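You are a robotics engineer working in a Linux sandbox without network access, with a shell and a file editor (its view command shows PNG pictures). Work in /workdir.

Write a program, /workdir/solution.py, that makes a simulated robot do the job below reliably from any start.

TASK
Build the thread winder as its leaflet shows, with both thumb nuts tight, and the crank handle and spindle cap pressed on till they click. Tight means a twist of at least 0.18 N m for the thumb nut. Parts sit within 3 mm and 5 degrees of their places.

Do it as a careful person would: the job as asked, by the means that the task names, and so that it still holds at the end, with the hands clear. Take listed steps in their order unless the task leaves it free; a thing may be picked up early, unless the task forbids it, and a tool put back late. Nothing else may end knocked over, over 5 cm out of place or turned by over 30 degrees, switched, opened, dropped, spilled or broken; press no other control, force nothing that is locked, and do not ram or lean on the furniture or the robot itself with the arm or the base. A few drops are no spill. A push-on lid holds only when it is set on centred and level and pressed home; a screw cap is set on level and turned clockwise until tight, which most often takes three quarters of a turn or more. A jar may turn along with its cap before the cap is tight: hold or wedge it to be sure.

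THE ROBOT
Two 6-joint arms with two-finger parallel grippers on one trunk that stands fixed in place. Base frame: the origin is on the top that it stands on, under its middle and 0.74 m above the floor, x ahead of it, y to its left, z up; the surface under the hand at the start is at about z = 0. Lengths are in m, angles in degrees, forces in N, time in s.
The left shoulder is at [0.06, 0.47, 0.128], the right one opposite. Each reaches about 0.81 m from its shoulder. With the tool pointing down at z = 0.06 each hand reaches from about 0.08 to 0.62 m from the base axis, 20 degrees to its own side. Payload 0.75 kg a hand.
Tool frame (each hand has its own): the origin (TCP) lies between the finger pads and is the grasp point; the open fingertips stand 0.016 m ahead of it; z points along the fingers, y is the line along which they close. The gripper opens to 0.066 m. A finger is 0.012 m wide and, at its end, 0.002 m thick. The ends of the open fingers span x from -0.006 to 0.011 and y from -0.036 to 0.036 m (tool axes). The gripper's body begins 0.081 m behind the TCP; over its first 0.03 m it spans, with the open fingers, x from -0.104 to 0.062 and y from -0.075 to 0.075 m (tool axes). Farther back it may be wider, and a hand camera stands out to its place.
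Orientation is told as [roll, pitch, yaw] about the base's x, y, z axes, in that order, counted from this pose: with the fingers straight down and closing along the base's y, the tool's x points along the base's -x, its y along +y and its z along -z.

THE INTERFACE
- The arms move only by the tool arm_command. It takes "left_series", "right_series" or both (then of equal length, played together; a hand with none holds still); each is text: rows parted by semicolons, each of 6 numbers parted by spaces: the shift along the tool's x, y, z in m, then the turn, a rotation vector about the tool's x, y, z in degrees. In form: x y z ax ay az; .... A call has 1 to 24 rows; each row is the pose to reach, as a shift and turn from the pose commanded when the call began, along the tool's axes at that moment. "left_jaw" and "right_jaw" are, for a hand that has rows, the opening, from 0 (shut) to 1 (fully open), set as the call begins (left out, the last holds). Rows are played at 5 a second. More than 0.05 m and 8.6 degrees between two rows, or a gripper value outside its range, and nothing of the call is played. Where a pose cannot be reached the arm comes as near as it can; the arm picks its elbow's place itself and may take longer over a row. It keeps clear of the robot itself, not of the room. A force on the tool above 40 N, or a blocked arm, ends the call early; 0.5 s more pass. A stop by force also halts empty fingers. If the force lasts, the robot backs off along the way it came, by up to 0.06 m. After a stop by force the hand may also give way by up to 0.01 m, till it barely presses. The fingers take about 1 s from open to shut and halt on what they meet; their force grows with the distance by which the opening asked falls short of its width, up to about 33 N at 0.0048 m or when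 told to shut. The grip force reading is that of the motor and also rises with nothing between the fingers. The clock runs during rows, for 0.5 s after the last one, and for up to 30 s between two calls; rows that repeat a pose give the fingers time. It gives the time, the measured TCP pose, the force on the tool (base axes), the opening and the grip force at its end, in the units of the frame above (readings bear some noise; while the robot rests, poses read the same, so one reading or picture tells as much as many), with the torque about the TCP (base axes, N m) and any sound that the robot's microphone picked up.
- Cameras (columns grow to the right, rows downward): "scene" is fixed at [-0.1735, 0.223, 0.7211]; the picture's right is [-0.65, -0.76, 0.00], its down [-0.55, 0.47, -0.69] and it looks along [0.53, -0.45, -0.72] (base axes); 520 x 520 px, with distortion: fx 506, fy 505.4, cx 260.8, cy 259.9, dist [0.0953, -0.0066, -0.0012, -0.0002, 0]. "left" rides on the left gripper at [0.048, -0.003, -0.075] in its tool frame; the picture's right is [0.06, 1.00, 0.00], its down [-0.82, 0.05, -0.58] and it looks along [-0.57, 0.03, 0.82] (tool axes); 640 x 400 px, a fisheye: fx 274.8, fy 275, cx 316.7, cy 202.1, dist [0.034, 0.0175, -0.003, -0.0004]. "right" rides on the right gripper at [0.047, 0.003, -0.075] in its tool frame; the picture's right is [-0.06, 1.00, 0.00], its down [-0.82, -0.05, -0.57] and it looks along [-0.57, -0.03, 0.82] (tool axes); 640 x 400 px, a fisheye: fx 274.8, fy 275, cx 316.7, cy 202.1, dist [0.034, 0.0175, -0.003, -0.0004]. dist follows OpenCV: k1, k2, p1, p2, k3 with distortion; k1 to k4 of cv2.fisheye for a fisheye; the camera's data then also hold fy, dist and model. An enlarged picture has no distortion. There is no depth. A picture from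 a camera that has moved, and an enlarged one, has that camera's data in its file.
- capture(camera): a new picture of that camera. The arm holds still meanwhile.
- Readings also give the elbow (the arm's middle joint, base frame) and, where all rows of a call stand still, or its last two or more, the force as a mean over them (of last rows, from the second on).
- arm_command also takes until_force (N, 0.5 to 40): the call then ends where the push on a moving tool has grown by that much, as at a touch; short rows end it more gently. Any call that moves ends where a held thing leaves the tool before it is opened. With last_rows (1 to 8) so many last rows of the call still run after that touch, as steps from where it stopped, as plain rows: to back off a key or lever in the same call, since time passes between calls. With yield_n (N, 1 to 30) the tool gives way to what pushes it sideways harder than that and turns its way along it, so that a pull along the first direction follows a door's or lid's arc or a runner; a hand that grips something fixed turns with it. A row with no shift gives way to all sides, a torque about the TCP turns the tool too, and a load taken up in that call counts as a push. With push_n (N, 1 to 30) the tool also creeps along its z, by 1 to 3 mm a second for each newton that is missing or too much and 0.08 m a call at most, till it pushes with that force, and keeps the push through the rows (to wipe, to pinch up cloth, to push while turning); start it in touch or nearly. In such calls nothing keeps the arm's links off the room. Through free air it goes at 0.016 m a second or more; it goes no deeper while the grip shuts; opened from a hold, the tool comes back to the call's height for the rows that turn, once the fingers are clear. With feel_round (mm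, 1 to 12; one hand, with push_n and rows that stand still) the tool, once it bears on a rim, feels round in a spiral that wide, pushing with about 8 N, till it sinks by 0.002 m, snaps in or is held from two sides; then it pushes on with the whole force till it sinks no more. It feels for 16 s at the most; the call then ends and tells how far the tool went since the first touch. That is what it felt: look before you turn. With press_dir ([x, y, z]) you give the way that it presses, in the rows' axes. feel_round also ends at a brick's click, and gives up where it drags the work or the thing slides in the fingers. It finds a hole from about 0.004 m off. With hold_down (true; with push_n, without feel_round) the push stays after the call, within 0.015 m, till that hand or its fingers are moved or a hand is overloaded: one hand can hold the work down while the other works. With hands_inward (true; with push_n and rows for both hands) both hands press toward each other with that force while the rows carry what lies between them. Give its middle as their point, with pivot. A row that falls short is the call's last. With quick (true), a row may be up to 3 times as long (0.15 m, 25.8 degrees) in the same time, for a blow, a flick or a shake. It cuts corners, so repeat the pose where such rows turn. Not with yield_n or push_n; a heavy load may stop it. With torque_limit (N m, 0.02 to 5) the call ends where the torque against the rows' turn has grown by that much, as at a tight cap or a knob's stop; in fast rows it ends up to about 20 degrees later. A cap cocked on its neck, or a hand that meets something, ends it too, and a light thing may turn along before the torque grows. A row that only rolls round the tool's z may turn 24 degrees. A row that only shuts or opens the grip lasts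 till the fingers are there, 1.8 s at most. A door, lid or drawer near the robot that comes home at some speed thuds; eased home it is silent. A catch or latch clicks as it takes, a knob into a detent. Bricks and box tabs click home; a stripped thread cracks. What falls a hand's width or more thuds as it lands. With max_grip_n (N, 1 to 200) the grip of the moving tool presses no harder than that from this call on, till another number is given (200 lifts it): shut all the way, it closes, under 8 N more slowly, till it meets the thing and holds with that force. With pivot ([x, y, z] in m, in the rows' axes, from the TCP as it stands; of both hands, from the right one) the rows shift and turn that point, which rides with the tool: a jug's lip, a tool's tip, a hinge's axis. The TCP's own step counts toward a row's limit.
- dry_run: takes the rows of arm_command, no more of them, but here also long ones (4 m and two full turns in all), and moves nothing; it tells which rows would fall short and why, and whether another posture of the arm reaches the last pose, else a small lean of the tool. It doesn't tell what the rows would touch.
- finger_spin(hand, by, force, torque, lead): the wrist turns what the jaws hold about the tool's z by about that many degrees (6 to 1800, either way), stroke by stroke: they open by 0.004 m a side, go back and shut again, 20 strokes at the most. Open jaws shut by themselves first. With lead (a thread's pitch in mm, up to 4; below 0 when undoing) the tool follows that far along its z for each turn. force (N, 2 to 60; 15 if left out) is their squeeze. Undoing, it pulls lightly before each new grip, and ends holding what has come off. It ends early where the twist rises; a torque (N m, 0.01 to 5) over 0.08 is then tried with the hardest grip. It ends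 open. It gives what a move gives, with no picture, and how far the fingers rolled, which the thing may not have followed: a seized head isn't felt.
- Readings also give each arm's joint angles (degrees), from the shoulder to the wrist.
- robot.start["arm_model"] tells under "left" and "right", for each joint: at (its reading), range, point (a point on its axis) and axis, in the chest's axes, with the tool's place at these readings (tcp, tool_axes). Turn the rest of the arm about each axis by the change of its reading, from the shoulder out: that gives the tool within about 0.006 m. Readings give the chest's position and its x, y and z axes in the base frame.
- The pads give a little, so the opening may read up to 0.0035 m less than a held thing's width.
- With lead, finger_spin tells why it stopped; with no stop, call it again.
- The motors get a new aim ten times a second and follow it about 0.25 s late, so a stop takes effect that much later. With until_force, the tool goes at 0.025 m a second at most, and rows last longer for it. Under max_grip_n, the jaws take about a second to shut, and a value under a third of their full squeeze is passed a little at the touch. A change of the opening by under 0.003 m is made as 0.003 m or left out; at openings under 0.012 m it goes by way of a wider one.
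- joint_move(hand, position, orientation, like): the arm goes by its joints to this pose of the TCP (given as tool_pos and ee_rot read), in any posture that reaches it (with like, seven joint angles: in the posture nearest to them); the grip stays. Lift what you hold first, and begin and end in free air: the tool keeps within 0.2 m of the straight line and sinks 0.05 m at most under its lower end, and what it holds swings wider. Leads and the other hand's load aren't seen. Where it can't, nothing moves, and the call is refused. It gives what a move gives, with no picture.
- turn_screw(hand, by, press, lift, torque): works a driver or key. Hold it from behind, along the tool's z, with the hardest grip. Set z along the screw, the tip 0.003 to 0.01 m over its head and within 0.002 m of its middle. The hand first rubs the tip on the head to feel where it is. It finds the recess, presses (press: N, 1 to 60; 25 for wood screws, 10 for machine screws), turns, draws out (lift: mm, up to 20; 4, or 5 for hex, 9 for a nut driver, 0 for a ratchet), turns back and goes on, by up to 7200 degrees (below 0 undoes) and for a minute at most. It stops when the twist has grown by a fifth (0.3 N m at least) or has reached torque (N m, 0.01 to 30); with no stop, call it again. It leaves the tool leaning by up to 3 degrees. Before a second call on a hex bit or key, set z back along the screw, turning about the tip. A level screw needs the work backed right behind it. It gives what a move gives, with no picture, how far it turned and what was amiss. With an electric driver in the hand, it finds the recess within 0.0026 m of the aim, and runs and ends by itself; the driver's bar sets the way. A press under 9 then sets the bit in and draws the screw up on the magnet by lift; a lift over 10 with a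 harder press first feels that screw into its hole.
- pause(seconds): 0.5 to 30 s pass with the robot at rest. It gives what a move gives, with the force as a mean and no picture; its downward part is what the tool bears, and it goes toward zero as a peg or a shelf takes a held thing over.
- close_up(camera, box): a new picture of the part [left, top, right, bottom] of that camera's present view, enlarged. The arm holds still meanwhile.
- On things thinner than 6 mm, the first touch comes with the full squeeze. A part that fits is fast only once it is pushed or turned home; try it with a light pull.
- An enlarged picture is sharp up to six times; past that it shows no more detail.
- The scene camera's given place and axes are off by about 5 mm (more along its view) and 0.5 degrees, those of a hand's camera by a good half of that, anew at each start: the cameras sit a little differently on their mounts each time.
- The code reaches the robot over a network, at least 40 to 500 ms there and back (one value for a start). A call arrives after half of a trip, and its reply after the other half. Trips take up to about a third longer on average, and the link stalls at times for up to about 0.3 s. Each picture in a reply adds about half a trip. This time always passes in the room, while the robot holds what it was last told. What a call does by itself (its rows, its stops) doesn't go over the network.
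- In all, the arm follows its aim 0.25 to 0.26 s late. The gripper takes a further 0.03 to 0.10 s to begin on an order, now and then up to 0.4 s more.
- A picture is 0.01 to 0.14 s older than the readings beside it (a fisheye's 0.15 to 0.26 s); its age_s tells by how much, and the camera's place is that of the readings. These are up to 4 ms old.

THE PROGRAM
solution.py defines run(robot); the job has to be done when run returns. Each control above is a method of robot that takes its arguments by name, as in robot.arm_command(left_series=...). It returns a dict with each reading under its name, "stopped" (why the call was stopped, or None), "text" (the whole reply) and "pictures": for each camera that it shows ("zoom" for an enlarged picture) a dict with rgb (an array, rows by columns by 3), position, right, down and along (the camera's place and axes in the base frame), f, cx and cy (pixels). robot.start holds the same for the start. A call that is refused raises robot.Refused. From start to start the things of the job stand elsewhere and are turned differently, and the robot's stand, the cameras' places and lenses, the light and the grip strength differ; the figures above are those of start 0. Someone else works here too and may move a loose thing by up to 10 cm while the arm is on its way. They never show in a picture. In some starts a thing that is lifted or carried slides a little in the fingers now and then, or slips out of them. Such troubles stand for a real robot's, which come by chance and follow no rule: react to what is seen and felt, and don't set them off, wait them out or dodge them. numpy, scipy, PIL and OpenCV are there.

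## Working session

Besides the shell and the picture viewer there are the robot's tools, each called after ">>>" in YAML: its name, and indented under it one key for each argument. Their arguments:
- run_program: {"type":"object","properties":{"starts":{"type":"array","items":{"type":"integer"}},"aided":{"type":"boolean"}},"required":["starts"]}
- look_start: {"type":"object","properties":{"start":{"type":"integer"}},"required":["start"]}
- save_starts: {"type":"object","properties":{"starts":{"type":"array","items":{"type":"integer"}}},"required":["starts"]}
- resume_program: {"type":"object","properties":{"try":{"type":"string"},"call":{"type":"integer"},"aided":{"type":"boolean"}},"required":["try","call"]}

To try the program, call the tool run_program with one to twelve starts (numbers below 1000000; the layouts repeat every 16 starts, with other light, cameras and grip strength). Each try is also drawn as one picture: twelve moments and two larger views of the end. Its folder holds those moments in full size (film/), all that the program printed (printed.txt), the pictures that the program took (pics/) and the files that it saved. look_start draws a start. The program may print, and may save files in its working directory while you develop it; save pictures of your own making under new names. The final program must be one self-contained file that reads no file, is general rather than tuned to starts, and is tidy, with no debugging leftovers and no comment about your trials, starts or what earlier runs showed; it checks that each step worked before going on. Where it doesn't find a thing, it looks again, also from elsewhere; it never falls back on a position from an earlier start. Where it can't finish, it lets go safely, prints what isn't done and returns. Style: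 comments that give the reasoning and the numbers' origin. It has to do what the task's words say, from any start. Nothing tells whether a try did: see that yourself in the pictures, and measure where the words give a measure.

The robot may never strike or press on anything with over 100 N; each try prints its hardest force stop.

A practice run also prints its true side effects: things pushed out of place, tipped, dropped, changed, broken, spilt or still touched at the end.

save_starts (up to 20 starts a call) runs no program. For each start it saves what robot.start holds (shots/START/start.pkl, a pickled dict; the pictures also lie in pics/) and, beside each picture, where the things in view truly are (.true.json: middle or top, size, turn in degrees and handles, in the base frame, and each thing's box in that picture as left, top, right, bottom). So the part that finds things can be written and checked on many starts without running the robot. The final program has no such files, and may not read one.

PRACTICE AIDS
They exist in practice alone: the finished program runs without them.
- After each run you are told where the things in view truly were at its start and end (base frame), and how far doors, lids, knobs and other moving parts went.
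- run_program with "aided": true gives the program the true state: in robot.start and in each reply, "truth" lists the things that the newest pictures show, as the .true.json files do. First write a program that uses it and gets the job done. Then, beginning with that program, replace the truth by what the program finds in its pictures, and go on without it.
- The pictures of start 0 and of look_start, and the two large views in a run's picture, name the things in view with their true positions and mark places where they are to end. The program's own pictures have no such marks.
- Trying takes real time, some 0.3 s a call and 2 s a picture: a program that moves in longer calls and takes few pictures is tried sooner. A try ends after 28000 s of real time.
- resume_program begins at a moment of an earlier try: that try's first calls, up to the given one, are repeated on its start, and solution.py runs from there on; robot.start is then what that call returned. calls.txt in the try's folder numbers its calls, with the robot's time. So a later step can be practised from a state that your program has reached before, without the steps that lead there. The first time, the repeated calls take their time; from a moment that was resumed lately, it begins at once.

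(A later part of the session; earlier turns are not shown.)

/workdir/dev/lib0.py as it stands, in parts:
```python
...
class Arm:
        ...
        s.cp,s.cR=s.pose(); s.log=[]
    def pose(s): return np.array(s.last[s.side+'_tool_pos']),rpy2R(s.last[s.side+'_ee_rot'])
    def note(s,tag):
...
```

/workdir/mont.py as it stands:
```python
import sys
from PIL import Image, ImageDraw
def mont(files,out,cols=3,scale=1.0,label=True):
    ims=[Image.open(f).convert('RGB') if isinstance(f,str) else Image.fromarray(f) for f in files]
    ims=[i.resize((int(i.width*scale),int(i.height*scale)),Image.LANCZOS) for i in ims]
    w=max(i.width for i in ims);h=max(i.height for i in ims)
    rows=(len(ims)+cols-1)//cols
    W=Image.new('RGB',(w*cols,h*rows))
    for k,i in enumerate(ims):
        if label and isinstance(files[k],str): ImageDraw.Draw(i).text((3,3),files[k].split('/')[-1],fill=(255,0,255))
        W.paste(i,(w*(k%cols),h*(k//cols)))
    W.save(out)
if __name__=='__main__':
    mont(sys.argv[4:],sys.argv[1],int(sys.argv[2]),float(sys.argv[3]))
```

```bash
cd /workdir; cat > dev/geo.py <<'E'
import numpy as np, cv2
from scipy.spatial import ConvexHull
from scipy.spatial.transform import Rotation
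MM=0.001
def frame(R=np.eye(3),p=(0,0,0)):
    T=np.eye(4);T[:3,:3]=R;T[:3,3]=p;return T
def inv(T): return frame(T[:3,:3].T,-T[:3,:3].T@T[:3,3])
def rot(v): return Rotation.from_rotvec(v).as_matrix()
def rotvec(R): return Rotation.from_matrix(R).as_rotvec()
def twist(v): return frame(rot(v[3:]),v[:3])
def apply(T,X): return np.asarray(X)@T[:3,:3].T+T[:3,3]
def flat(x,y,z=0,yaw=0): return frame(rot([0,0,yaw]),(x,y,z))
def unit(v): return v/np.linalg.norm(v,axis=-1,keepdims=True)
class View:
    def __init__(s,pic):
        s.rgb=pic['rgb']; s.model=pic.get('model','pinhole'); s.f=pic['f']; s.focal=np.array([pic['f'],pic.get('fy',pic['f'])])
        s.centre=np.array([pic['cx'],pic['cy']]); s.dist=pic.get('dist')
        u,_,vt=np.linalg.svd(np.c_[pic['right'],pic['down'],pic['along']])
        s.pose=frame(u@vt,pic['position']); s.size=np.array(s.rgb.shape[1::-1])
    def pixels(s,X):
        if s.model=='fisheye':
            r=np.hypot(X[...,0],X[...,1])+1e-12;t=np.arctan2(r,X[...,2]);k=s.dist;t2=t*t
            xy=X[...,:2]*(t*(1+t2*(k[0]+t2*(k[1]+t2*(k[2]+t2*k[3]))))/r)[...,None]
        else:
            xy=X[...,:2]/np.maximum(X[...,2:],1e-3)
            if s.model=='radial':
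                k=s.dist;x,y=xy[...,0],xy[...,1];r2=np.minimum(x*x+y*y,1);g=1+r2*(k[0]+r2*(k[1]+r2*k[4]))
                xy=np.stack([x*g+2*k[2]*x*y+k[3]*(r2+2*x*x),y*g+2*k[3]*x*y+k[2]*(r2+2*y*y)],-1)
        return xy*s.focal+s.centre+OFF
    def project(s,X): return s.pixels(apply(inv(s.pose),X))
    def rays(s,uv):
        xy=(np.asarray(uv,float)-s.centre-OFF)/s.focal
        if s.model=='fisheye':
            d=np.linalg.norm(xy,axis=-1,keepdims=True)+1e-12;t=d.copy();k=s.dist
            for _ in range(8): t2=t*t;t=d/(1+t2*(k[0]+t2*(k[1]+t2*(k[2]+t2*k[3]))))
            return np.concatenate([xy/d*np.sin(t),np.cos(t)],-1)
        X=np.concatenate([xy,np.ones_like(xy[...,:1])],-1)
        if s.model=='radial':
            for _ in range(6): X[...,:2]+=(uv-s.pixels(X))/s.focal
        return unit(X)
    def on_plane(s,uv,z,pose=None):
        P=s.pose if pose is None else pose
        d=s.rays(uv)@P[:3,:3].T
        return P[:3,3]+d*((z-P[2,3])/d[...,2])[...,None]
OFF=0.0
E
cat > /tmp/t.py <<'E'
import sys,json,pickle; sys.path.insert(0,'/workdir/dev')
from geo import *
from PIL import Image
def load(f):
    j=json.load(open(f[:-4]+'.json'));j['rgb']=np.array(Image.open(f).convert('RGB'));return View(j)
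B=flat(0.238,-0.233,0,np.radians(-95))
P='/workdir/runs/005_start5/pics/%03d_zoom.png'
def pin(i,foot,top,zf):
    v=load(P%i);F=v.on_plane(np.array(foot,float),zf)
    zs=np.linspace(0,0.12,1201);uv=v.project(np.c_[np.tile(F[:2],(1201,1)),zs]);k=np.argmin(np.linalg.norm(uv-top,axis=1))
    print(apply(inv(B),F).round(4),'top',zs[k], 'mm/px',np.linalg.norm(F-v.pose[:3,3])/v.f*1000)
for zf in (0.012,0.015):
  pin(3,(1364-1040,313),(1360-1040,97),zf)
  pin(1,(226,175),(221,52),zf)
  pin(2,(750-520,391),(745-520,244),zf)
  pin(1,(245,262),(242,212),zf+0.002)
  pin(1,(267,378),(264,325),zf+0.002)
  pin(2,(563-520,495),(560-520,437),zf)
  v=load(P%1);print(apply(inv(B),v.on_plane(np.array([[2,167],[441,133]],float),zf)).round(4))
E
python3 /tmp/t.py; python3 mont.py pics/a.png 3 1 $(ls runs/008_start5/pics/*zoom.png | head -6)
```

```text
[0.1155 0.0209 0.012 ] top 0.0624 mm/px 0.20544542694208143
[-0.1496 -0.0112  0.012 ] top 0.047799999999999995 mm/px 0.26811205233963636
[ 0.0481 -0.0098  0.012 ] top 0.048499999999999995 mm/px 0.22051921344574363
[-0.094  -0.0106  0.014 ] top 0.028099999999999997 mm/px 0.25428137967903763
[-0.0328 -0.0103  0.014 ] top 0.028199999999999996 mm/px 0.2395152294608144
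[ 0.0814 -0.0517  0.012 ] top 0.026099999999999998 mm/px 0.21244954842169844
[[-0.1655 -0.0697  0.012 ]
 [-0.1652  0.0484  0.012 ]]
[0.1199 0.0203 0.015 ] top 0.06509999999999999 mm/px 0.20399180363824596
[-0.1433 -0.0115  0.015 ] top 0.050499999999999996 mm/px 0.2662150331013841
[ 0.0529 -0.0102  0.015 ] top 0.0513 mm/px 0.21895893599211813
[-0.0882 -0.0109  0.017 ] top 0.030999999999999996 mm/px 0.2524736921457743
[-0.0274 -0.0106  0.017 ] top 0.031099999999999996 mm/px 0.2378125145594342
[ 0.086  -0.0518  0.015 ] top 0.028999999999999998 mm/px 0.2109463676545638
[[-0.1591 -0.0696  0.015 ]
 [-0.1588  0.0477  0.015 ]]
```

View /workdir/pics/a.png

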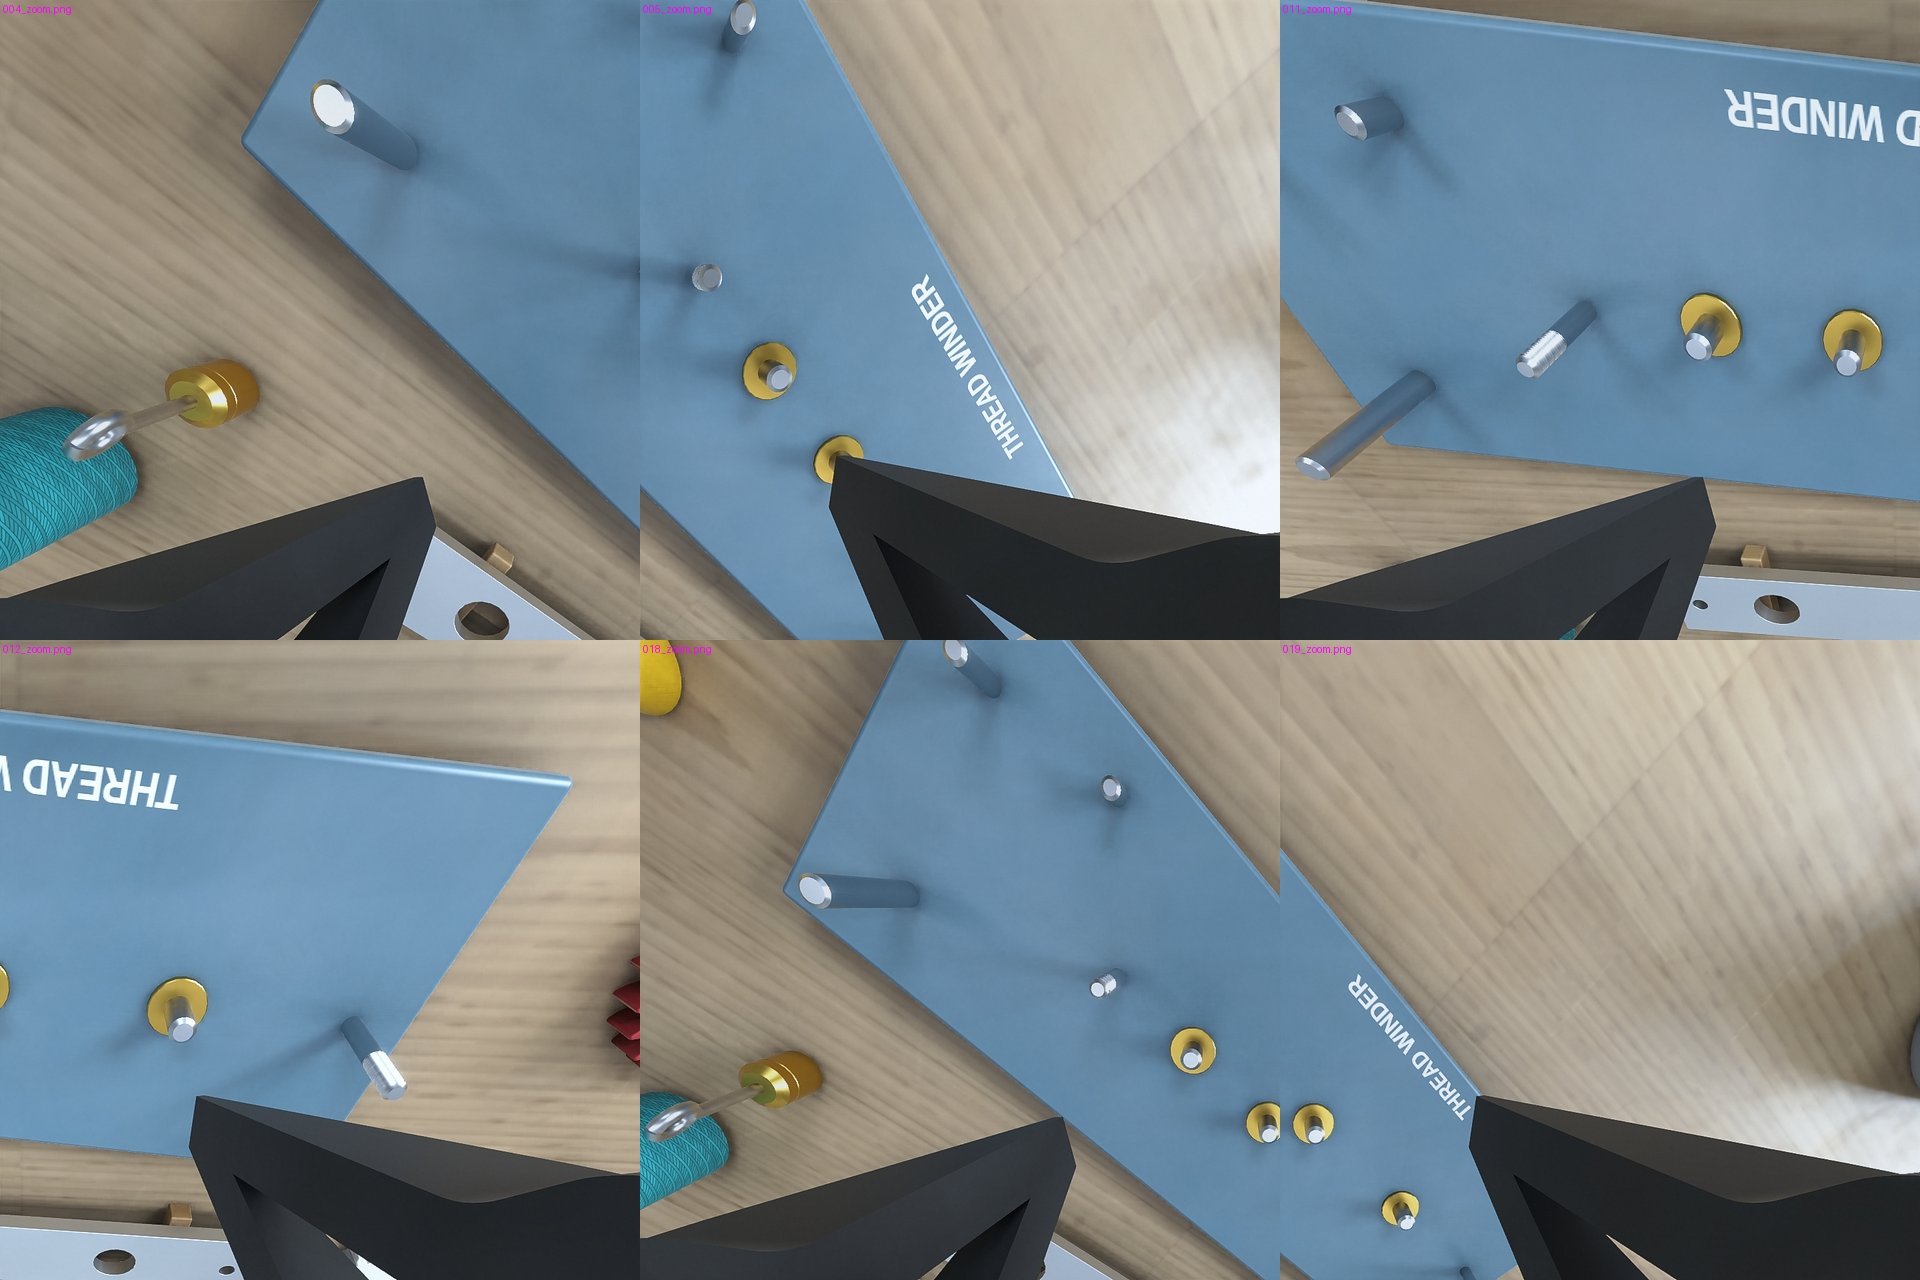

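```bash
cd /workdir; cat >> dev/geo.py <<'E'

def hull(points):
    e=ConvexHull(np.asarray(points,float)).equations
    return e[np.unique(e.round(6),axis=0,return_index=True)[1]]
def ring(n): a=np.arange(n)*2*np.pi/n; return np.c_[np.cos(a),np.sin(a)]
def drum(x,y,r,z0,z1):
    n=ring(12)
    return np.r_[np.c_[n,np.zeros(12),-(n@[x,y])-r*0.985],[[0,0,1,-z1],[0,0,-1,z0]]]
def moved(h,T):
    n=h[:,:3]@T[:3,:3].T
    return np.c_[n,h[:,3]-n@T[:3,3]]
def blocked(P,eye,h,margin):
    "whether the sight line from P to the eye crosses the convex solid h, grown by margin"
    a=P@h[:,:3].T+h[:,3]-margin; b=h[:,:3]@eye+h[:,3]-margin
    with np.errstate(divide='ignore',invalid='ignore'): t=a/(a-b)
    out=(a>0)&(b>0)
    enter=np.where((a>0)&(b<=0),t,0).max(1); leave=np.where((a<=0)&(b>0),t,1).min(1)
    return ~out.any(1)&(enter<leave)
class Shape:
    "sizes in mm"
    def __init__(s): s.creases=[];s.barrels=[];s.solids=[];s.ribs=[]
    def crease(s,P,T,na,nb,w=1.0):
        n=len(P); s.creases.append(np.c_[P*MM,np.broadcast_to(T,(n,3)),np.broadcast_to(na,(n,3)),np.broadcast_to(nb,(n,3)),np.full(n,len(s.solids)),np.full(n,w)])
    def lathe(s,profile,x=0,y=0,skip=(),n=None,w=1.0,side=1.0):
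        "profile runs from the foot up the outside and in over the top"
        p=np.array(profile,float); d=unit(np.diff(p,axis=0)); nrm=np.c_[d[:,1],-d[:,0]]
        nrm=np.r_[[[0,-1]],nrm,[[0,1] if p[-1,1]>=p[-2,1] else [-1,0]]]
        for i,(r,z) in enumerate(p):
            if i in skip: continue
            c=ring(n or 40); k=len(c)
            s.crease(np.c_[c*r+[x,y],np.full(k,z)],np.c_[-c[:,1],c[:,0],np.zeros(k)],*[np.c_[c*m[0],np.full(k,m[1])] for m in nrm[i:i+2]],w=w)
        for a,b in zip(p[:-1],p[1:]):
            if b[1]-a[1]>1.9 and side: s.barrels.append((np.array([x,y])*MM,a*MM,b*MM,len(s.solids),side))
        s.solids.append(drum(x*MM,y*MM,p[:,0].max()*MM,p[:,1].min()*MM,p[:,1].max()*MM))
        return s
    def line(s,a,b,na,nb,n,w=1.0):
        a,b=np.array(a,float),np.array(b,float);t=(np.arange(n)+0.5)/n
        s.crease(a+t[:,None]*(b-a),unit(b-a),na,nb,w)
    def solid(s,corners): s.solids.append(hull(np.array(corners,float)*MM));return s
    def rib(s,a,b,r,normal,n,w=1.0):
        "outline of a rounded edge of radius r with its axis from a to b"
        a,b=np.array(a,float),np.array(b,float);t=(np.arange(n)+0.5)/n
        s.ribs.append(((a+t[:,None]*(b-a))*MM,unit(b-a),r*MM,unit(np.array(normal,float)),len(s.solids),w))
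    def edges(s,eye,others=(),margin=0.7*MM,keep=None):
        "visible edge points, tangents and weights for an eye in the shape's frame"
        out=[]
        if s.creases:
            c=np.concatenate(s.creases);v=unit(eye-c[:,:3])
            fa,fb=(v*c[:,6:9]).sum(1),(v*c[:,9:12]).sum(1)
            out.append(np.c_[c[:,:6],c[:,12:],np.maximum(fa,fb)>0.03])
        for xy,a,b,own,w in s.barrels:
            e=eye[:2]-xy;D=np.linalg.norm(e);slope=(b[0]-a[0])/(b[1]-a[1])
            c=(a[0]+slope*(eye[2]-a[1]))/max(D,1e-6)
            n=int(np.clip((b[1]-a[1])/(1.5*MM),3,16));t=((np.arange(n)+0.5)/n)[:,None]
            for sg in (-1,1):
                ang=np.arctan2(e[1],e[0])+sg*np.arccos(np.clip(c,-1,1));u=np.array([np.cos(ang),np.sin(ang)])
                A,B=np.r_[xy+u*a[0],a[1]],np.r_[xy+u*b[0],b[1]]
                out.append(np.c_[A+t*(B-A),np.tile(np.r_[unit(B-A),own,w,abs(c)<0.9],(n,1))])
        for P,T,r,nrm,own,w in s.ribs:
            m=unit(np.cross(T,eye-P));m*=np.sign(m@nrm)[:,None]
            out.append(np.c_[P+r*m,np.tile(np.r_[T,own,w],(len(P),1)),m@nrm>0.7071])
        e=np.concatenate(out);ok=e[:,8]>0 if keep is None else keep
        if keep is None:
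            for k,h in enumerate(s.solids):
                i=np.flatnonzero(ok&(e[:,6]!=k));ok[i[blocked(e[i,:3],eye,h,-0.1*MM)]]=False
            for h in others:
                i=np.flatnonzero(ok);ok[i[blocked(e[i,:3],eye,h,margin)]]=False
        s.kept=ok
        e=e[ok];return e[:,:3],e[:,3:6],e[:,7]

def smooth(view,sigma):
    c=view.__dict__.setdefault('cache',{})
    if sigma not in c: c[sigma]=cv2.GaussianBlur(np.sqrt(view.rgb.astype(np.float32)+12)*22,(0,0),sigma)
    return c[sigma]
def sample(img,uv):
    sh=uv.shape[:-1];m=uv.reshape(-1,sh[-1],2).astype(np.float32)
    return cv2.remap(img,m,None,cv2.INTER_LINEAR,borderMode=cv2.BORDER_REPLICATE).reshape(sh+img.shape[2:])
def inside(view,uv,pad=3):
    ok=((uv>pad)&(uv<view.size-1-pad)).all(-1)
    if view.model=='fisheye': ok&=np.linalg.norm((uv-view.centre)/view.focal,axis=-1)<1.1
    return ok
def outline(view,shape,T,others=(),margin=0.7*MM):
    "T: shape in the read frame; others: solids in the read frame"
    Ti=inv(T);C=inv(view.pose)@T
    P,Tn,w=shape.edges(apply(Ti,view.pose[:3,3]),[moved(h,Ti) for h in others],margin)
    X=apply(C,P);uv=view.pixels(X);t=view.pixels(apply(C,P+Tn*1e-4))-uv
    ok=inside(view,uv)&(X[:,2]>0.005)
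    t=unit(t[ok]+1e-12)
    return P[ok],uv[ok],np.c_[t[:,1],-t[:,0]],w[ok],ok
def jacobian(view,T,P,pivot):
    "pixel motion per unit twist about the pivot, in the shape's axes"
    C=inv(view.pose)@T;uv=view.pixels(apply(C,P));E=np.eye(3);h=1e-5
    D=[np.broadcast_to(e,P.shape) for e in E]+[np.cross(e,P-pivot) for e in E]
    return np.stack([(view.pixels(apply(C,P+h*d))-uv)/h for d in D],-1)
def ridge(view,uv,n,reach):
    "edge strength along each normal, at half-pixel steps"
    s=np.arange(-reach-1,reach+1.01,0.5);t=np.c_[-n[:,1],n[:,0]];img=smooth(view,0.7)
    base=uv[:,None]+s[None,:,None]*n[:,None]
    prof=sum(sample(img,base+k*t[:,None]) for k in (-1.2,0,1.2))/3
    g=np.linalg.norm(prof[:,2:]-prof[:,:-2],axis=-1)
    return s[1:-1],g
def nearest_edge(view,uv,n,reach,floor=2.0):
    s,g=ridge(view,uv,n,reach)
    m=g[:,1:-1];peak=(m>=g[:,:-2])&(m>g[:,2:])&(m>floor)
    score=np.where(peak,m/(m+8)*np.exp(-0.5*(s[1:-1]/(0.5*reach))**2),0)
    k=score.argmax(1);i=np.arange(len(k));a,b,c=g[i,k],g[i,k+1],g[i,k+2]
    off=s[k+1]+0.25*(a-c)/np.minimum(a-2*b+c,-1e-6)
    ok=score[i,k]>0
    return np.where(ok,off,0),np.where(ok,b/(b+8),0)
def about(pivot,v): return frame(p=pivot)@twist(v)@frame(p=-np.asarray(pivot))
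def refine(shape,T,views,sigma,others=(),pivot=(0,0,0),reaches=(8,5,3,2,2),prior=None):
    sigma=np.maximum(np.asarray(sigma,float),1e-7);pivot=np.asarray(pivot,float);T0=T if prior is None else prior
    for reach in reaches:
        A,b,w=[],[],[]
        for v in views:
            P,uv,n,ww,_=outline(v,shape,T,others)
            if len(P)==0: continue
            d,c=nearest_edge(v,uv,n,reach)
            A.append(np.einsum('ni,nij->nj',n,jacobian(v,T,P,pivot)));b.append(d);w.append(np.c_[ww,c])
        if not A: return T,0,None
        A,b,w=np.concatenate(A),np.concatenate(b),np.concatenate(w)
        D=frame(p=-pivot)@inv(T0)@T@frame(p=pivot);e=np.r_[D[:3,3],rotvec(D[:3,:3])]
        x=np.zeros(6)
        for it in range(5):
            k=w.prod(1)/(1+((b-A@x)/(0.25*reach))**2)/(0.5*reach)**2
            H=A.T@(A*k[:,None])+np.diag(sigma**-2);x=np.linalg.solve(H,A.T@(k*b)-e/sigma**2)
        T=T@about(pivot,x)
    good=(np.abs(b-A@x)<0.8)&(w[:,1]>0.25)
    return T,(good*w[:,0]).sum()/w[:,0].sum(),np.linalg.inv(H)
def tensor(view,sigma):
    c=view.__dict__.setdefault('cache',{})
    if ('t',sigma) not in c:
        img=smooth(view,0.8 if sigma<2 else 1.2);gx=cv2.Sobel(img,-1,1,0,scale=1/8);gy=cv2.Sobel(img,-1,0,1,scale=1/8)
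        xx,yy,xy=(gx*gx).sum(2),(gy*gy).sum(2),(gx*gy).sum(2);m=xx+yy
        t=np.dstack([xx-yy,2*xy,m])/(m+30)[...,None]
        c['t',sigma]=cv2.GaussianBlur(t,(0,0),sigma)*sigma**0.7
    return c['t',sigma]
def search(shape,T,views,sigma,others=(),pivot=(0,0,0),finest=1.5,count=600,seed=0):
    "annealed random search for the pose whose edges lie best on the picture's"
    sigma=np.asarray(sigma,float);pivot=np.asarray(pivot,float);rng=np.random.default_rng(seed)
    data=[]
    for v in views:
        P,uv,n,w,_=outline(v,shape,T,others)
        if len(P)<8: continue
        i=rng.permutation(len(P))[:220];P,n,w=P[i],n[i],w[i]
        data.append((v,P,n,w,inv(v.pose)@T))
    if not data: return T,0
    px=np.max([np.sqrt((np.einsum('ni,nij->nj',n,jacobian(v,T,P,pivot))**2).mean(0)) for v,P,n,w,C in data],0)
    def score(x,blur):
        R=Rotation.from_rotvec(x[:,3:]).as_matrix();tot=0
        for v,P,n,w,C in data:
            X=((P-pivot)@(C[:3,:3]@R).transpose(0,2,1))+(apply(C,x[:,:3]+pivot))[:,None]
            t=sample(tensor(v,blur),v.pixels(X))
            tot=tot+(t[...,0]*(n[:,0]**2-n[:,1]**2)+t[...,1]*2*n[:,0]*n[:,1]+0.3*t[...,2])@w
        return tot/sum(d[3].sum() for d in data)*np.exp(-0.02*((x/np.maximum(sigma,1e-9))**2).sum(1))
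    blur=finest
    while blur<np.linalg.norm(px*sigma)/6 and blur<12: blur*=2
    x=np.r_[np.zeros((1,6)),rng.normal(size=(3*count,6))*sigma]
    while True:
        for rep in range(2):
            sc=score(x,blur);o=np.argsort(-sc)[:count//15];best=x[o]
            step=np.minimum(blur*(0.8 if rep==0 else 0.4)/(px+1e-9),sigma*0.4)
            x=np.repeat(best,15,0)+rng.normal(size=(len(best)*15,6))*step;x[::15]=best
        if blur<=finest: break
        blur/=2
    return T@about(pivot,best[0]),sc[o[0]]
def draw(view,items,scale=1):
    img=cv2.resize(view.rgb,None,fx=scale,fy=scale,interpolation=cv2.INTER_CUBIC)
    for it in items:
        P,uv,n,w,_=outline(view,*it)
        if len(P)==0: continue
        d,c=nearest_edge(view,uv,n,2)
        for u,dd,cc in zip(uv,d,c):
            cv2.circle(img,tuple(int(v) for v in ((u+0.5)*scale-0.5)*16),12,(0,255,0) if abs(dd)<0.8 and cc>0.25 else (255,0,255),-1,cv2.LINE_AA,4)
    return img
E
cat > dev/models0.py <<'E'
from geo import *
BASE=dict(top=15.,thick=10.,rr=2.0,L=155.,W=60.,xa=-139.,xb=57.,xr=-84.,xw=-24.,xg=18.,y0=0.,wr=9.,wh=1.6,pr=4.,pz=32.,pc=1.1,sz=52.,sr=3.,sc=0.8,
  gx=90.,gy=-41.,gz=30.,gr=3.3,gc=1.0,dx=132.,dy=-40.,dz=40.,dr=3.3,dc=1.0,ox=125.,oy=31.,oz=66.,orr=4.,oc=1.2)
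def base(g):
    g=type('G',(),g);s=Shape();t=g.top;r=g.rr;L=g.L-r;W=g.W-r
    for z,up in ((t-r,1),(t-g.thick+r,-1)):
        for sg in (-1,1):
            s.rib((-L,sg*W,z),(L,sg*W,z),r,(0,sg,up),70);s.rib((sg*L,-W,z),(sg*L,W,z),r,(sg,0,up),30)
    s.solid([(a*(g.L-1),b*(g.W-1),z) for a in(-1,1) for b in (-1,1) for z in (t-g.thick+1,t-.5)])
    def pin(x,y,r,z0,z,c,side=0.5): s.lathe([(r,z0),(r,z-c),(r-c,z)],x,y,skip=(0,),n=24,side=side)
    for x in (g.xr,g.xw,g.xg):
        s.lathe([(g.wr,t),(g.wr,t+g.wh)],x,g.y0,side=0);pin(x,g.y0,g.pr,t+g.wh,g.pz,g.pc)
    for x in (g.xa,g.xb): pin(x,g.y0,g.sr,t,g.sz,g.sc)
    pin(g.gx,g.gy,g.gr,t,g.gz,g.gc);pin(g.dx,g.dy,g.dr,t,g.dz,g.dc);pin(g.ox,g.oy,g.orr,t,g.oz,g.oc)
    return s
FING=dict(zt=16.,x1=5.,x0=-5.,a=0.33,b=0.26,s=0.045,t=0.33,e=1.5,g0=0.)
def fingers(g,gap):
    g=type('G',(),g);s=Shape();h=gap*500+g.g0
    for sg in (-1,1):
        def c(back,near,outer): return np.array([g.x1+g.a*back if near else g.x0-g.b*back,sg*(h+(g.e+g.t*back if outer else g.s*back)),g.zt-back])
        s.line(c(0,0,0),c(0,1,0),(0,-sg,0),(0,0,1),14)
        s.line(c(0,1,0),c(0,1,1),(1,0,0),(0,0,1),3)
        s.line(c(1,0,0),c(40,0,0),(0,-sg,0),(-1,0,0),25)
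        s.line(c(1,1,1),c(35,1,1),(1,0,0.3),(0,sg,0),25)
        s.line(c(1,1,0),c(40,1,0),(1,0,0.3),(0,-sg,0),25,w=0.5)
        s.solid([c(b,n,o) for b in (0,55) for n in (0,1) for o in (0,1)])
        s.solid([(x,sg*(h+y),z) for x in (-25,31) for y in (2,22) for z in (-44,-80)])
    return s
E
cat > dev/util.py <<'E'
import sys,json,pickle,glob; sys.path.insert(0,'/workdir/dev'); sys.path.insert(0,'/workdir')
from geo import *
from PIL import Image
from mont import mont
np.set_printoptions(suppress=True,linewidth=200,precision=3)
R0=np.diag([-1.,1,-1])
def rpy2R(r): return Rotation.from_euler('xyz',r,degrees=True).as_matrix()@R0
def tool(r,side='right'): return frame(rpy2R(r[side+'_ee_rot']),r[side+'_tool_pos'])
def loadpic(f):
    j=json.load(open(f[:-4]+'.json'));j['rgb']=np.array(Image.open(f).convert('RGB'));return j
def vec(T): return np.r_[T[:3,3]*1000,np.degrees(rotvec(T[:3,:3]))]
def bundle(make,g,free,obs,reach,sig_pose,prior_sd=1.0,verbose=True):
    """obs: dicts with views,T,others,(arg). One Gauss-Newton round over shape params and poses."""
    nf=len(free);S=np.zeros((nf,nf));rhs=np.zeros(nf);store=[];res=[];cache={}
    for o in obs:
        arg=o.get('arg',())
        if arg not in cache: cache[arg]=(make(g,*arg),[make({**g,k:g[k]+1e-3},*arg) for k in free])
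        sh,var=cache[arg];A=[];b=[];w=[]
        for v in o['views']:
            P,uv,n,ww,ok=outline(v,sh,o['T'],o.get('others',()))
            if len(P)==0: continue
            d,c=nearest_edge(v,uv,n,reach);eye=apply(inv(o['T']),v.pose[:3,3]);C=inv(v.pose)@o['T']
            cols=[]
            for s2 in var:
                try: cols.append(((v.pixels(apply(C,s2.edges(eye,keep=sh.kept)[0][ok]))-uv)*n).sum(1)/1e-3)
                except IndexError: cols.append(np.zeros(len(P)))
            A.append(np.c_[np.einsum('ni,nij->nj',n,jacobian(v,o['T'],P,np.zeros(3))),np.array(cols).T]);b.append(d);w.append(ww*c/(1+(d/(0.3*reach))**2));res.append(d[c>0.25])
        if not A: store.append(None);continue
        A,b,w=map(np.concatenate,(A,b,w));H=A.T@(A*w[:,None]);r=A.T@(w*b)
        sp=np.maximum(np.array(o.get('sig',sig_pose),float),1e-8);H[:6,:6]+=np.diag(sp**-2)
        if 'T0' in o: D=inv(o['T0'])@o['T'];r[:6]-=np.r_[D[:3,3],rotvec(D[:3,:3])]/sp**2
        Hi=np.linalg.inv(H[:6,:6]);S+=H[6:,6:]-H[6:,:6]@Hi@H[:6,6:];rhs+=r[6:]-H[6:,:6]@Hi@r[:6];store.append((Hi,H[:6,6:],r[:6]))
    x=np.linalg.solve(S+np.eye(nf)/prior_sd**2,rhs)
    for k,d in zip(free,x): g[k]=float(g[k]+d)
    for o,st in zip(obs,store):
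        if st: o['T']=o['T']@twist(st[0]@(st[2]-st[1]@x))
    res=np.concatenate(res)
    if verbose: print('reach',reach,'n',len(res),'med',np.median(abs(res)).round(3),'step',abs(x).max().round(3))
E
cat > /tmp/t.py <<'E'
exec(open('/workdir/dev/util.py').read())
from models0 import *
import time
obs=[];ims=[]
for s in (5,0,2,7):
    st,out=pickle.load(open(f'/workdir/runs/008_start{s}/out.pkl','rb'))
    M=inv(tool(st))@View(st['pictures']['right']).pose
    for o in out[:5]:
        vs=[View(z['pictures']['zoom']) for z in o['z'][1:]]
        for v in vs: v.pose=M
        obs.append(dict(views=vs,T=np.eye(4),T0=np.eye(4),arg=(0.066,),s=s))
g=dict(FING)
for o in obs:
    t=time.time()
    o['T'],sc=search(fingers(g,.066),o['T'],o['views'],[.002,.002,.002,.004,.004,.004])
print(time.time()-t)
for reach in (25,20,15,10,8,6,4,3,3,2,2): bundle(fingers,g,['x1','x0','a','b','s','t','e'],obs,reach,[.002,.002,.002,.004,.004,.004],prior_sd=0.05)
print(g)
for o in obs: print(o['s'],vec(o['T']))
mont([draw(v,[(fingers(g,.066),o['T'])]) for o in (obs[0],obs[7]) for v in o['views']],'/workdir/pics/a.png',2)
E
python3 /tmp/t.py
```

```text
0.3256957530975342
reach 25 n 3272 med 1.661 step 0.639
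reach 20 n 3289 med 0.984 step 0.156
reach 15 n 3324 med 0.612 step 0.079
reach 10 n 3334 med 0.321 step 0.052
reach 8 n 3335 med 0.31 step 0.047
reach 6 n 3337 med 0.299 step 0.043
reach 4 n 3344 med 0.293 step 0.043
reach 3 n 3348 med 0.284 step 0.043
reach 3 n 3352 med 0.274 step 0.042
reach 2 n 3331 med 0.262 step 0.044
reach 2 n 3318 med 0.247 step 0.043
{'zt': 16.0, 'x1': 5.544505835887209, 'x0': -4.742487662648541, 'a': 0.3098269838798625, 'b': 0.1965882874962533, 's': 0.013489286594017906, 't': -0.0030439100518118507, 'e': 0.47969017197303726, 'g0': 0.0}
5 [ 6.76  -0.676  1.584 -0.006  0.174 -0.212]
5 [ 6.756 -0.668  1.59   0.003  0.164 -0.201]
5 [ 6.75  -0.656  1.6    0.02   0.167 -0.192]
5 [ 6.748 -0.682  1.643  0.026  0.172 -0.212]
5 [ 6.76  -0.669  1.566 -0.002  0.157 -0.199]
0 [ 5.532 -0.677 -0.589 -0.02  -0.022  0.134]
0 [ 5.54  -0.683 -0.567 -0.038 -0.035  0.15 ]
0 [ 5.55  -0.682 -0.609 -0.028  0.002  0.143]
0 [ 5.54  -0.707 -0.588 -0.072 -0.01   0.12 ]
0 [ 5.553 -0.678 -0.658 -0.016 -0.043  0.168]
2 [ 6.468 -0.331 -0.838  0.207  0.134 -0.228]
2 [ 6.478 -0.329 -0.856  0.203  0.136 -0.219]
2 [ 6.47  -0.331 -0.837  0.204  0.13  -0.235]
2 [ 6.487 -0.324 -0.87   0.227  0.115 -0.208]
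2 [ 6.481 -0.319 -0.879  0.236  0.143 -0.204]
7 [ 3.997 -1.287 -0.425  0.354 -0.184 -0.467]
7 [ 4.01  -1.28  -0.442  0.364 -0.198 -0.431]
7 [ 4.004 -1.303 -0.425  0.351 -0.27  -0.469]
7 [ 4.008 -1.279 -0.471  0.32  -0.026 -0.402]
7 [ 4.022 -1.278 -0.489  0.35  -0.216 -0.448]
```

View /workdir/pics/a.png

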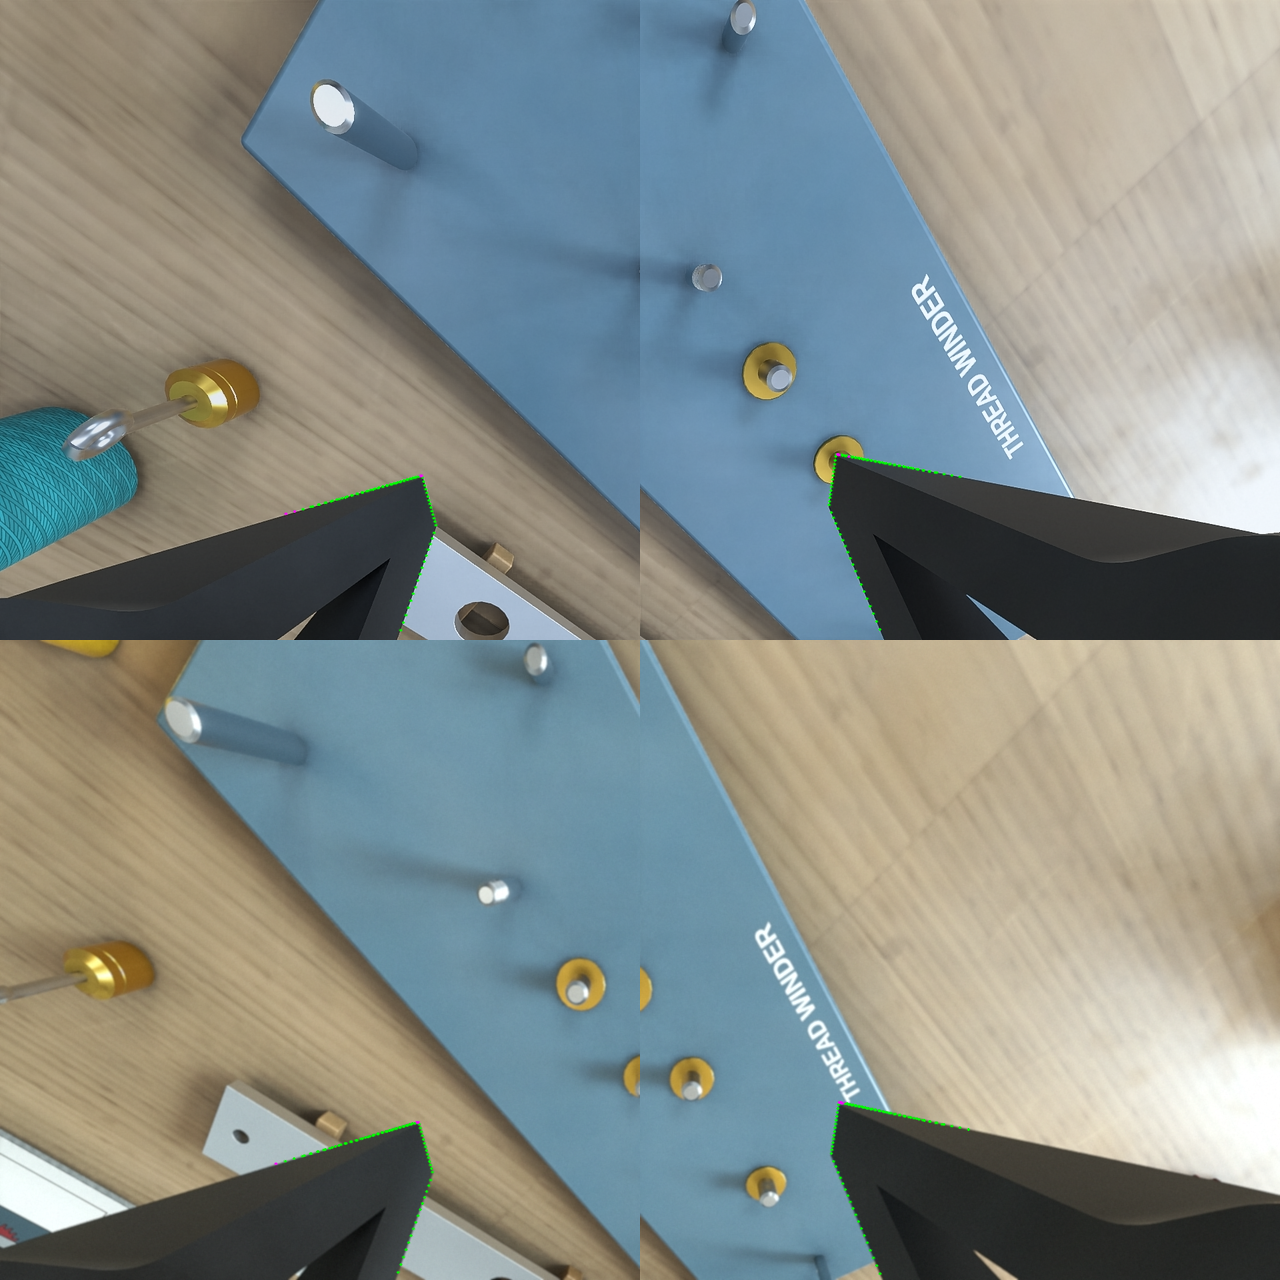

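```bash
cd /workdir; cat > /tmp/t.py <<'E'
exec(open('/workdir/dev/util.py').read())
from models0 import *
import time
obs=[];ims=[]
F=fingers({**FING,'x1':11.5,'x0':0.5,'b':0.22,'s':0.02},0.066)
g=dict(BASE);sh=base(g)
t=time.time()
for s in (5,0,2,7):
    st,out=pickle.load(open(f'/workdir/runs/008_start{s}/out.pkl','rb'))
    b=[t for t in st['truth'] if t['name']=='winder base'][0];B=flat(*b['centre'][:2],0,np.radians(b['yaw']))
    M=inv(tool(st))@View(st['pictures']['right']).pose
    for o in out[:12]:
        fe=View(o['z'][0]['pictures']['right'])
        vs=[View(z['pictures']['zoom']) for z in o['z'][1:]]
        oth=[moved(h,fe.pose@inv(M)) for h in F.solids]
        piv=apply(inv(B),(fe.pose@inv(M))[:3,3])
        T,sc=search(sh,B,[fe],[.007,.007,.007,.05,.05,.04],oth,piv,count=1500)
        T,q,_=refine(sh,T,[fe],[.01,.01,.01,.05,.05,.05],oth,piv,reaches=(5,3,2))
        print(s,round(sc,2),round(q,2),vec(frame(p=-piv)@inv(B)@T@frame(p=piv)))
        obs.append(dict(views=vs,T=T,others=oth,s=s,fe=fe,q=q))
print(time.time()-t)
mont([draw(o['fe'],[(sh,o['T'],o['others'])]) for o in obs[:9]],'/workdir/pics/a.png',3)
for o in obs:
    for v in o['views']+[o['fe']]: v.cache={}
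pickle.dump(obs,open('/tmp/obs.pkl','wb'))
E
python3 /tmp/t.py
```

```text
5 1.0 0.74 [-0.96  -0.748 -4.947  3.383  0.672 -1.443]
5 0.76 0.64 [-10.879  -8.985  -1.746   4.014   3.204  -0.157]
5 0.89 0.69 [-2.441 -2.442 -4.804  4.188  1.637 -1.676]
5 0.69 0.73 [-6.301  2.398 -6.073  4.788 -0.366 -1.215]
5 1.14 0.8 [-4.322  2.344 -3.693  3.123  1.709 -1.869]
5 0.91 0.72 [-0.396 -4.675 -4.834  3.135  1.114 -1.859]
5 1.02 0.73 [-3.231 -2.324 -4.09   4.1    2.124 -1.711]
5 0.71 0.65 [-6.804 -3.982 -7.07   5.858  0.643 -1.16 ]
5 1.05 0.71 [-8.437 -1.637 -4.145  3.565  0.449 -1.972]
5 0.73 0.56 [-7.162 -2.379 -1.543  3.183  3.367  0.269]
5 0.84 0.66 [-7.477 -5.341 -3.886  4.296  1.239 -1.826]
5 0.55 0.64 [-1.331  8.923 -8.559  1.515 -0.038 -1.26 ]
0 0.95 0.71 [ 5.848 -3.916 -4.766 -3.995  2.63  -4.497]
0 0.74 0.56 [10.458 -5.994 -9.885 -2.871  1.044 -4.348]
0 0.86 0.64 [ 7.524 -8.602 -6.433 -2.416  2.222 -3.877]
0 0.72 0.68 [ 0.249 -5.347 -6.35  -2.858  0.977 -4.441]
0 1.11 0.67 [ 6.647 -1.734 -3.539 -3.974  1.527 -4.405]
0 0.79 0.67 [ 6.549 -3.092 -3.916 -3.349  2.004 -4.256]
0 0.98 0.69 [ 8.092 -5.269 -5.109 -3.31   1.349 -4.097]
0 0.72 0.59 [  1.612 -11.029  -5.325  -2.025   0.723  -4.713]
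0 1.07 0.59 [ 2.163 -5.62  -2.788 -3.563  1.487 -4.292]
0 0.69 0.6 [  7.38   -8.32  -11.301  -3.156   1.739  -3.693]
0 0.78 0.58 [ 5.23  -6.306 -3.8   -3.139  1.272 -4.179]
0 0.77 0.59 [ 4.199 -3.502 -2.402 -2.973  1.574 -4.98 ]
2 0.97 0.61 [ 4.962 -4.786 -0.243 -0.998  1.43  -3.421]
2 0.78 0.58 [ 7.829 -5.38  -0.665 -1.195  1.176 -3.89 ]
2 0.89 0.65 [ 8.699 -5.34   0.318 -1.259  1.535 -3.125]
2 0.73 0.6 [ 1.385  1.85   0.322 -1.239  0.42  -3.695]
2 0.99 0.7 [ 8.029  2.291  2.38  -2.498  1.13  -3.476]
2 0.86 0.62 [ 6.486 -4.372 -1.112 -2.502  1.948 -2.595]
2 0.91 0.69 [ 9.637 -2.402  2.274 -1.913  1.027 -3.296]
2 0.73 0.6 [ 2.63  -6.825  1.54  -0.069 -0.135 -3.719]
2 0.88 0.7 [ 1.243 -3.657  1.122 -2.584  1.053 -3.503]
2 0.79 0.61 [ 6.888 -5.523 -4.016 -1.59   1.773 -3.35 ]
2 0.82 0.57 [ 4.702 -5.308  1.368 -2.185  0.517 -3.526]
2 0.85 0.62 [ 4.411  1.211  2.72  -1.154 -0.036 -3.459]
7 1.04 0.58 [ 5.917 -2.948 -2.96  -0.665  0.481 -2.106]
7 0.84 0.55 [11.973 -1.357 -4.002 -1.044 -0.23  -2.631]
7 0.92 0.59 [ 9.118 -1.729 -2.046 -1.463  0.703 -1.934]
7 0.7 0.62 [ 2.152  0.285 -3.262 -1.668  0.321 -2.203]
7 0.97 0.66 [ 8.646  3.887 -1.879 -2.345  0.766 -2.162]
7 0.93 0.61 [ 9.696 -0.357 -4.516 -1.602  1.244 -1.533]
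7 0.89 0.71 [10.384  1.978 -0.61  -2.047  0.393 -1.942]
7 0.78 0.55 [ 6.713 -4.235 -1.945 -0.704  0.074 -2.395]
7 0.96 0.65 [ 5.732 -2.019 -3.543 -2.655  0.5   -1.972]
7 0.79 0.55 [ 8.888 -3.633 -6.237 -1.376  0.1   -2.363]
7 0.93 0.52 [ 9.264 -2.192 -1.548 -1.575  0.304 -2.261]
7 0.97 0.65 [ 5.893  2.349 -0.611 -2.054  0.714 -2.265]
14.210218906402588
```

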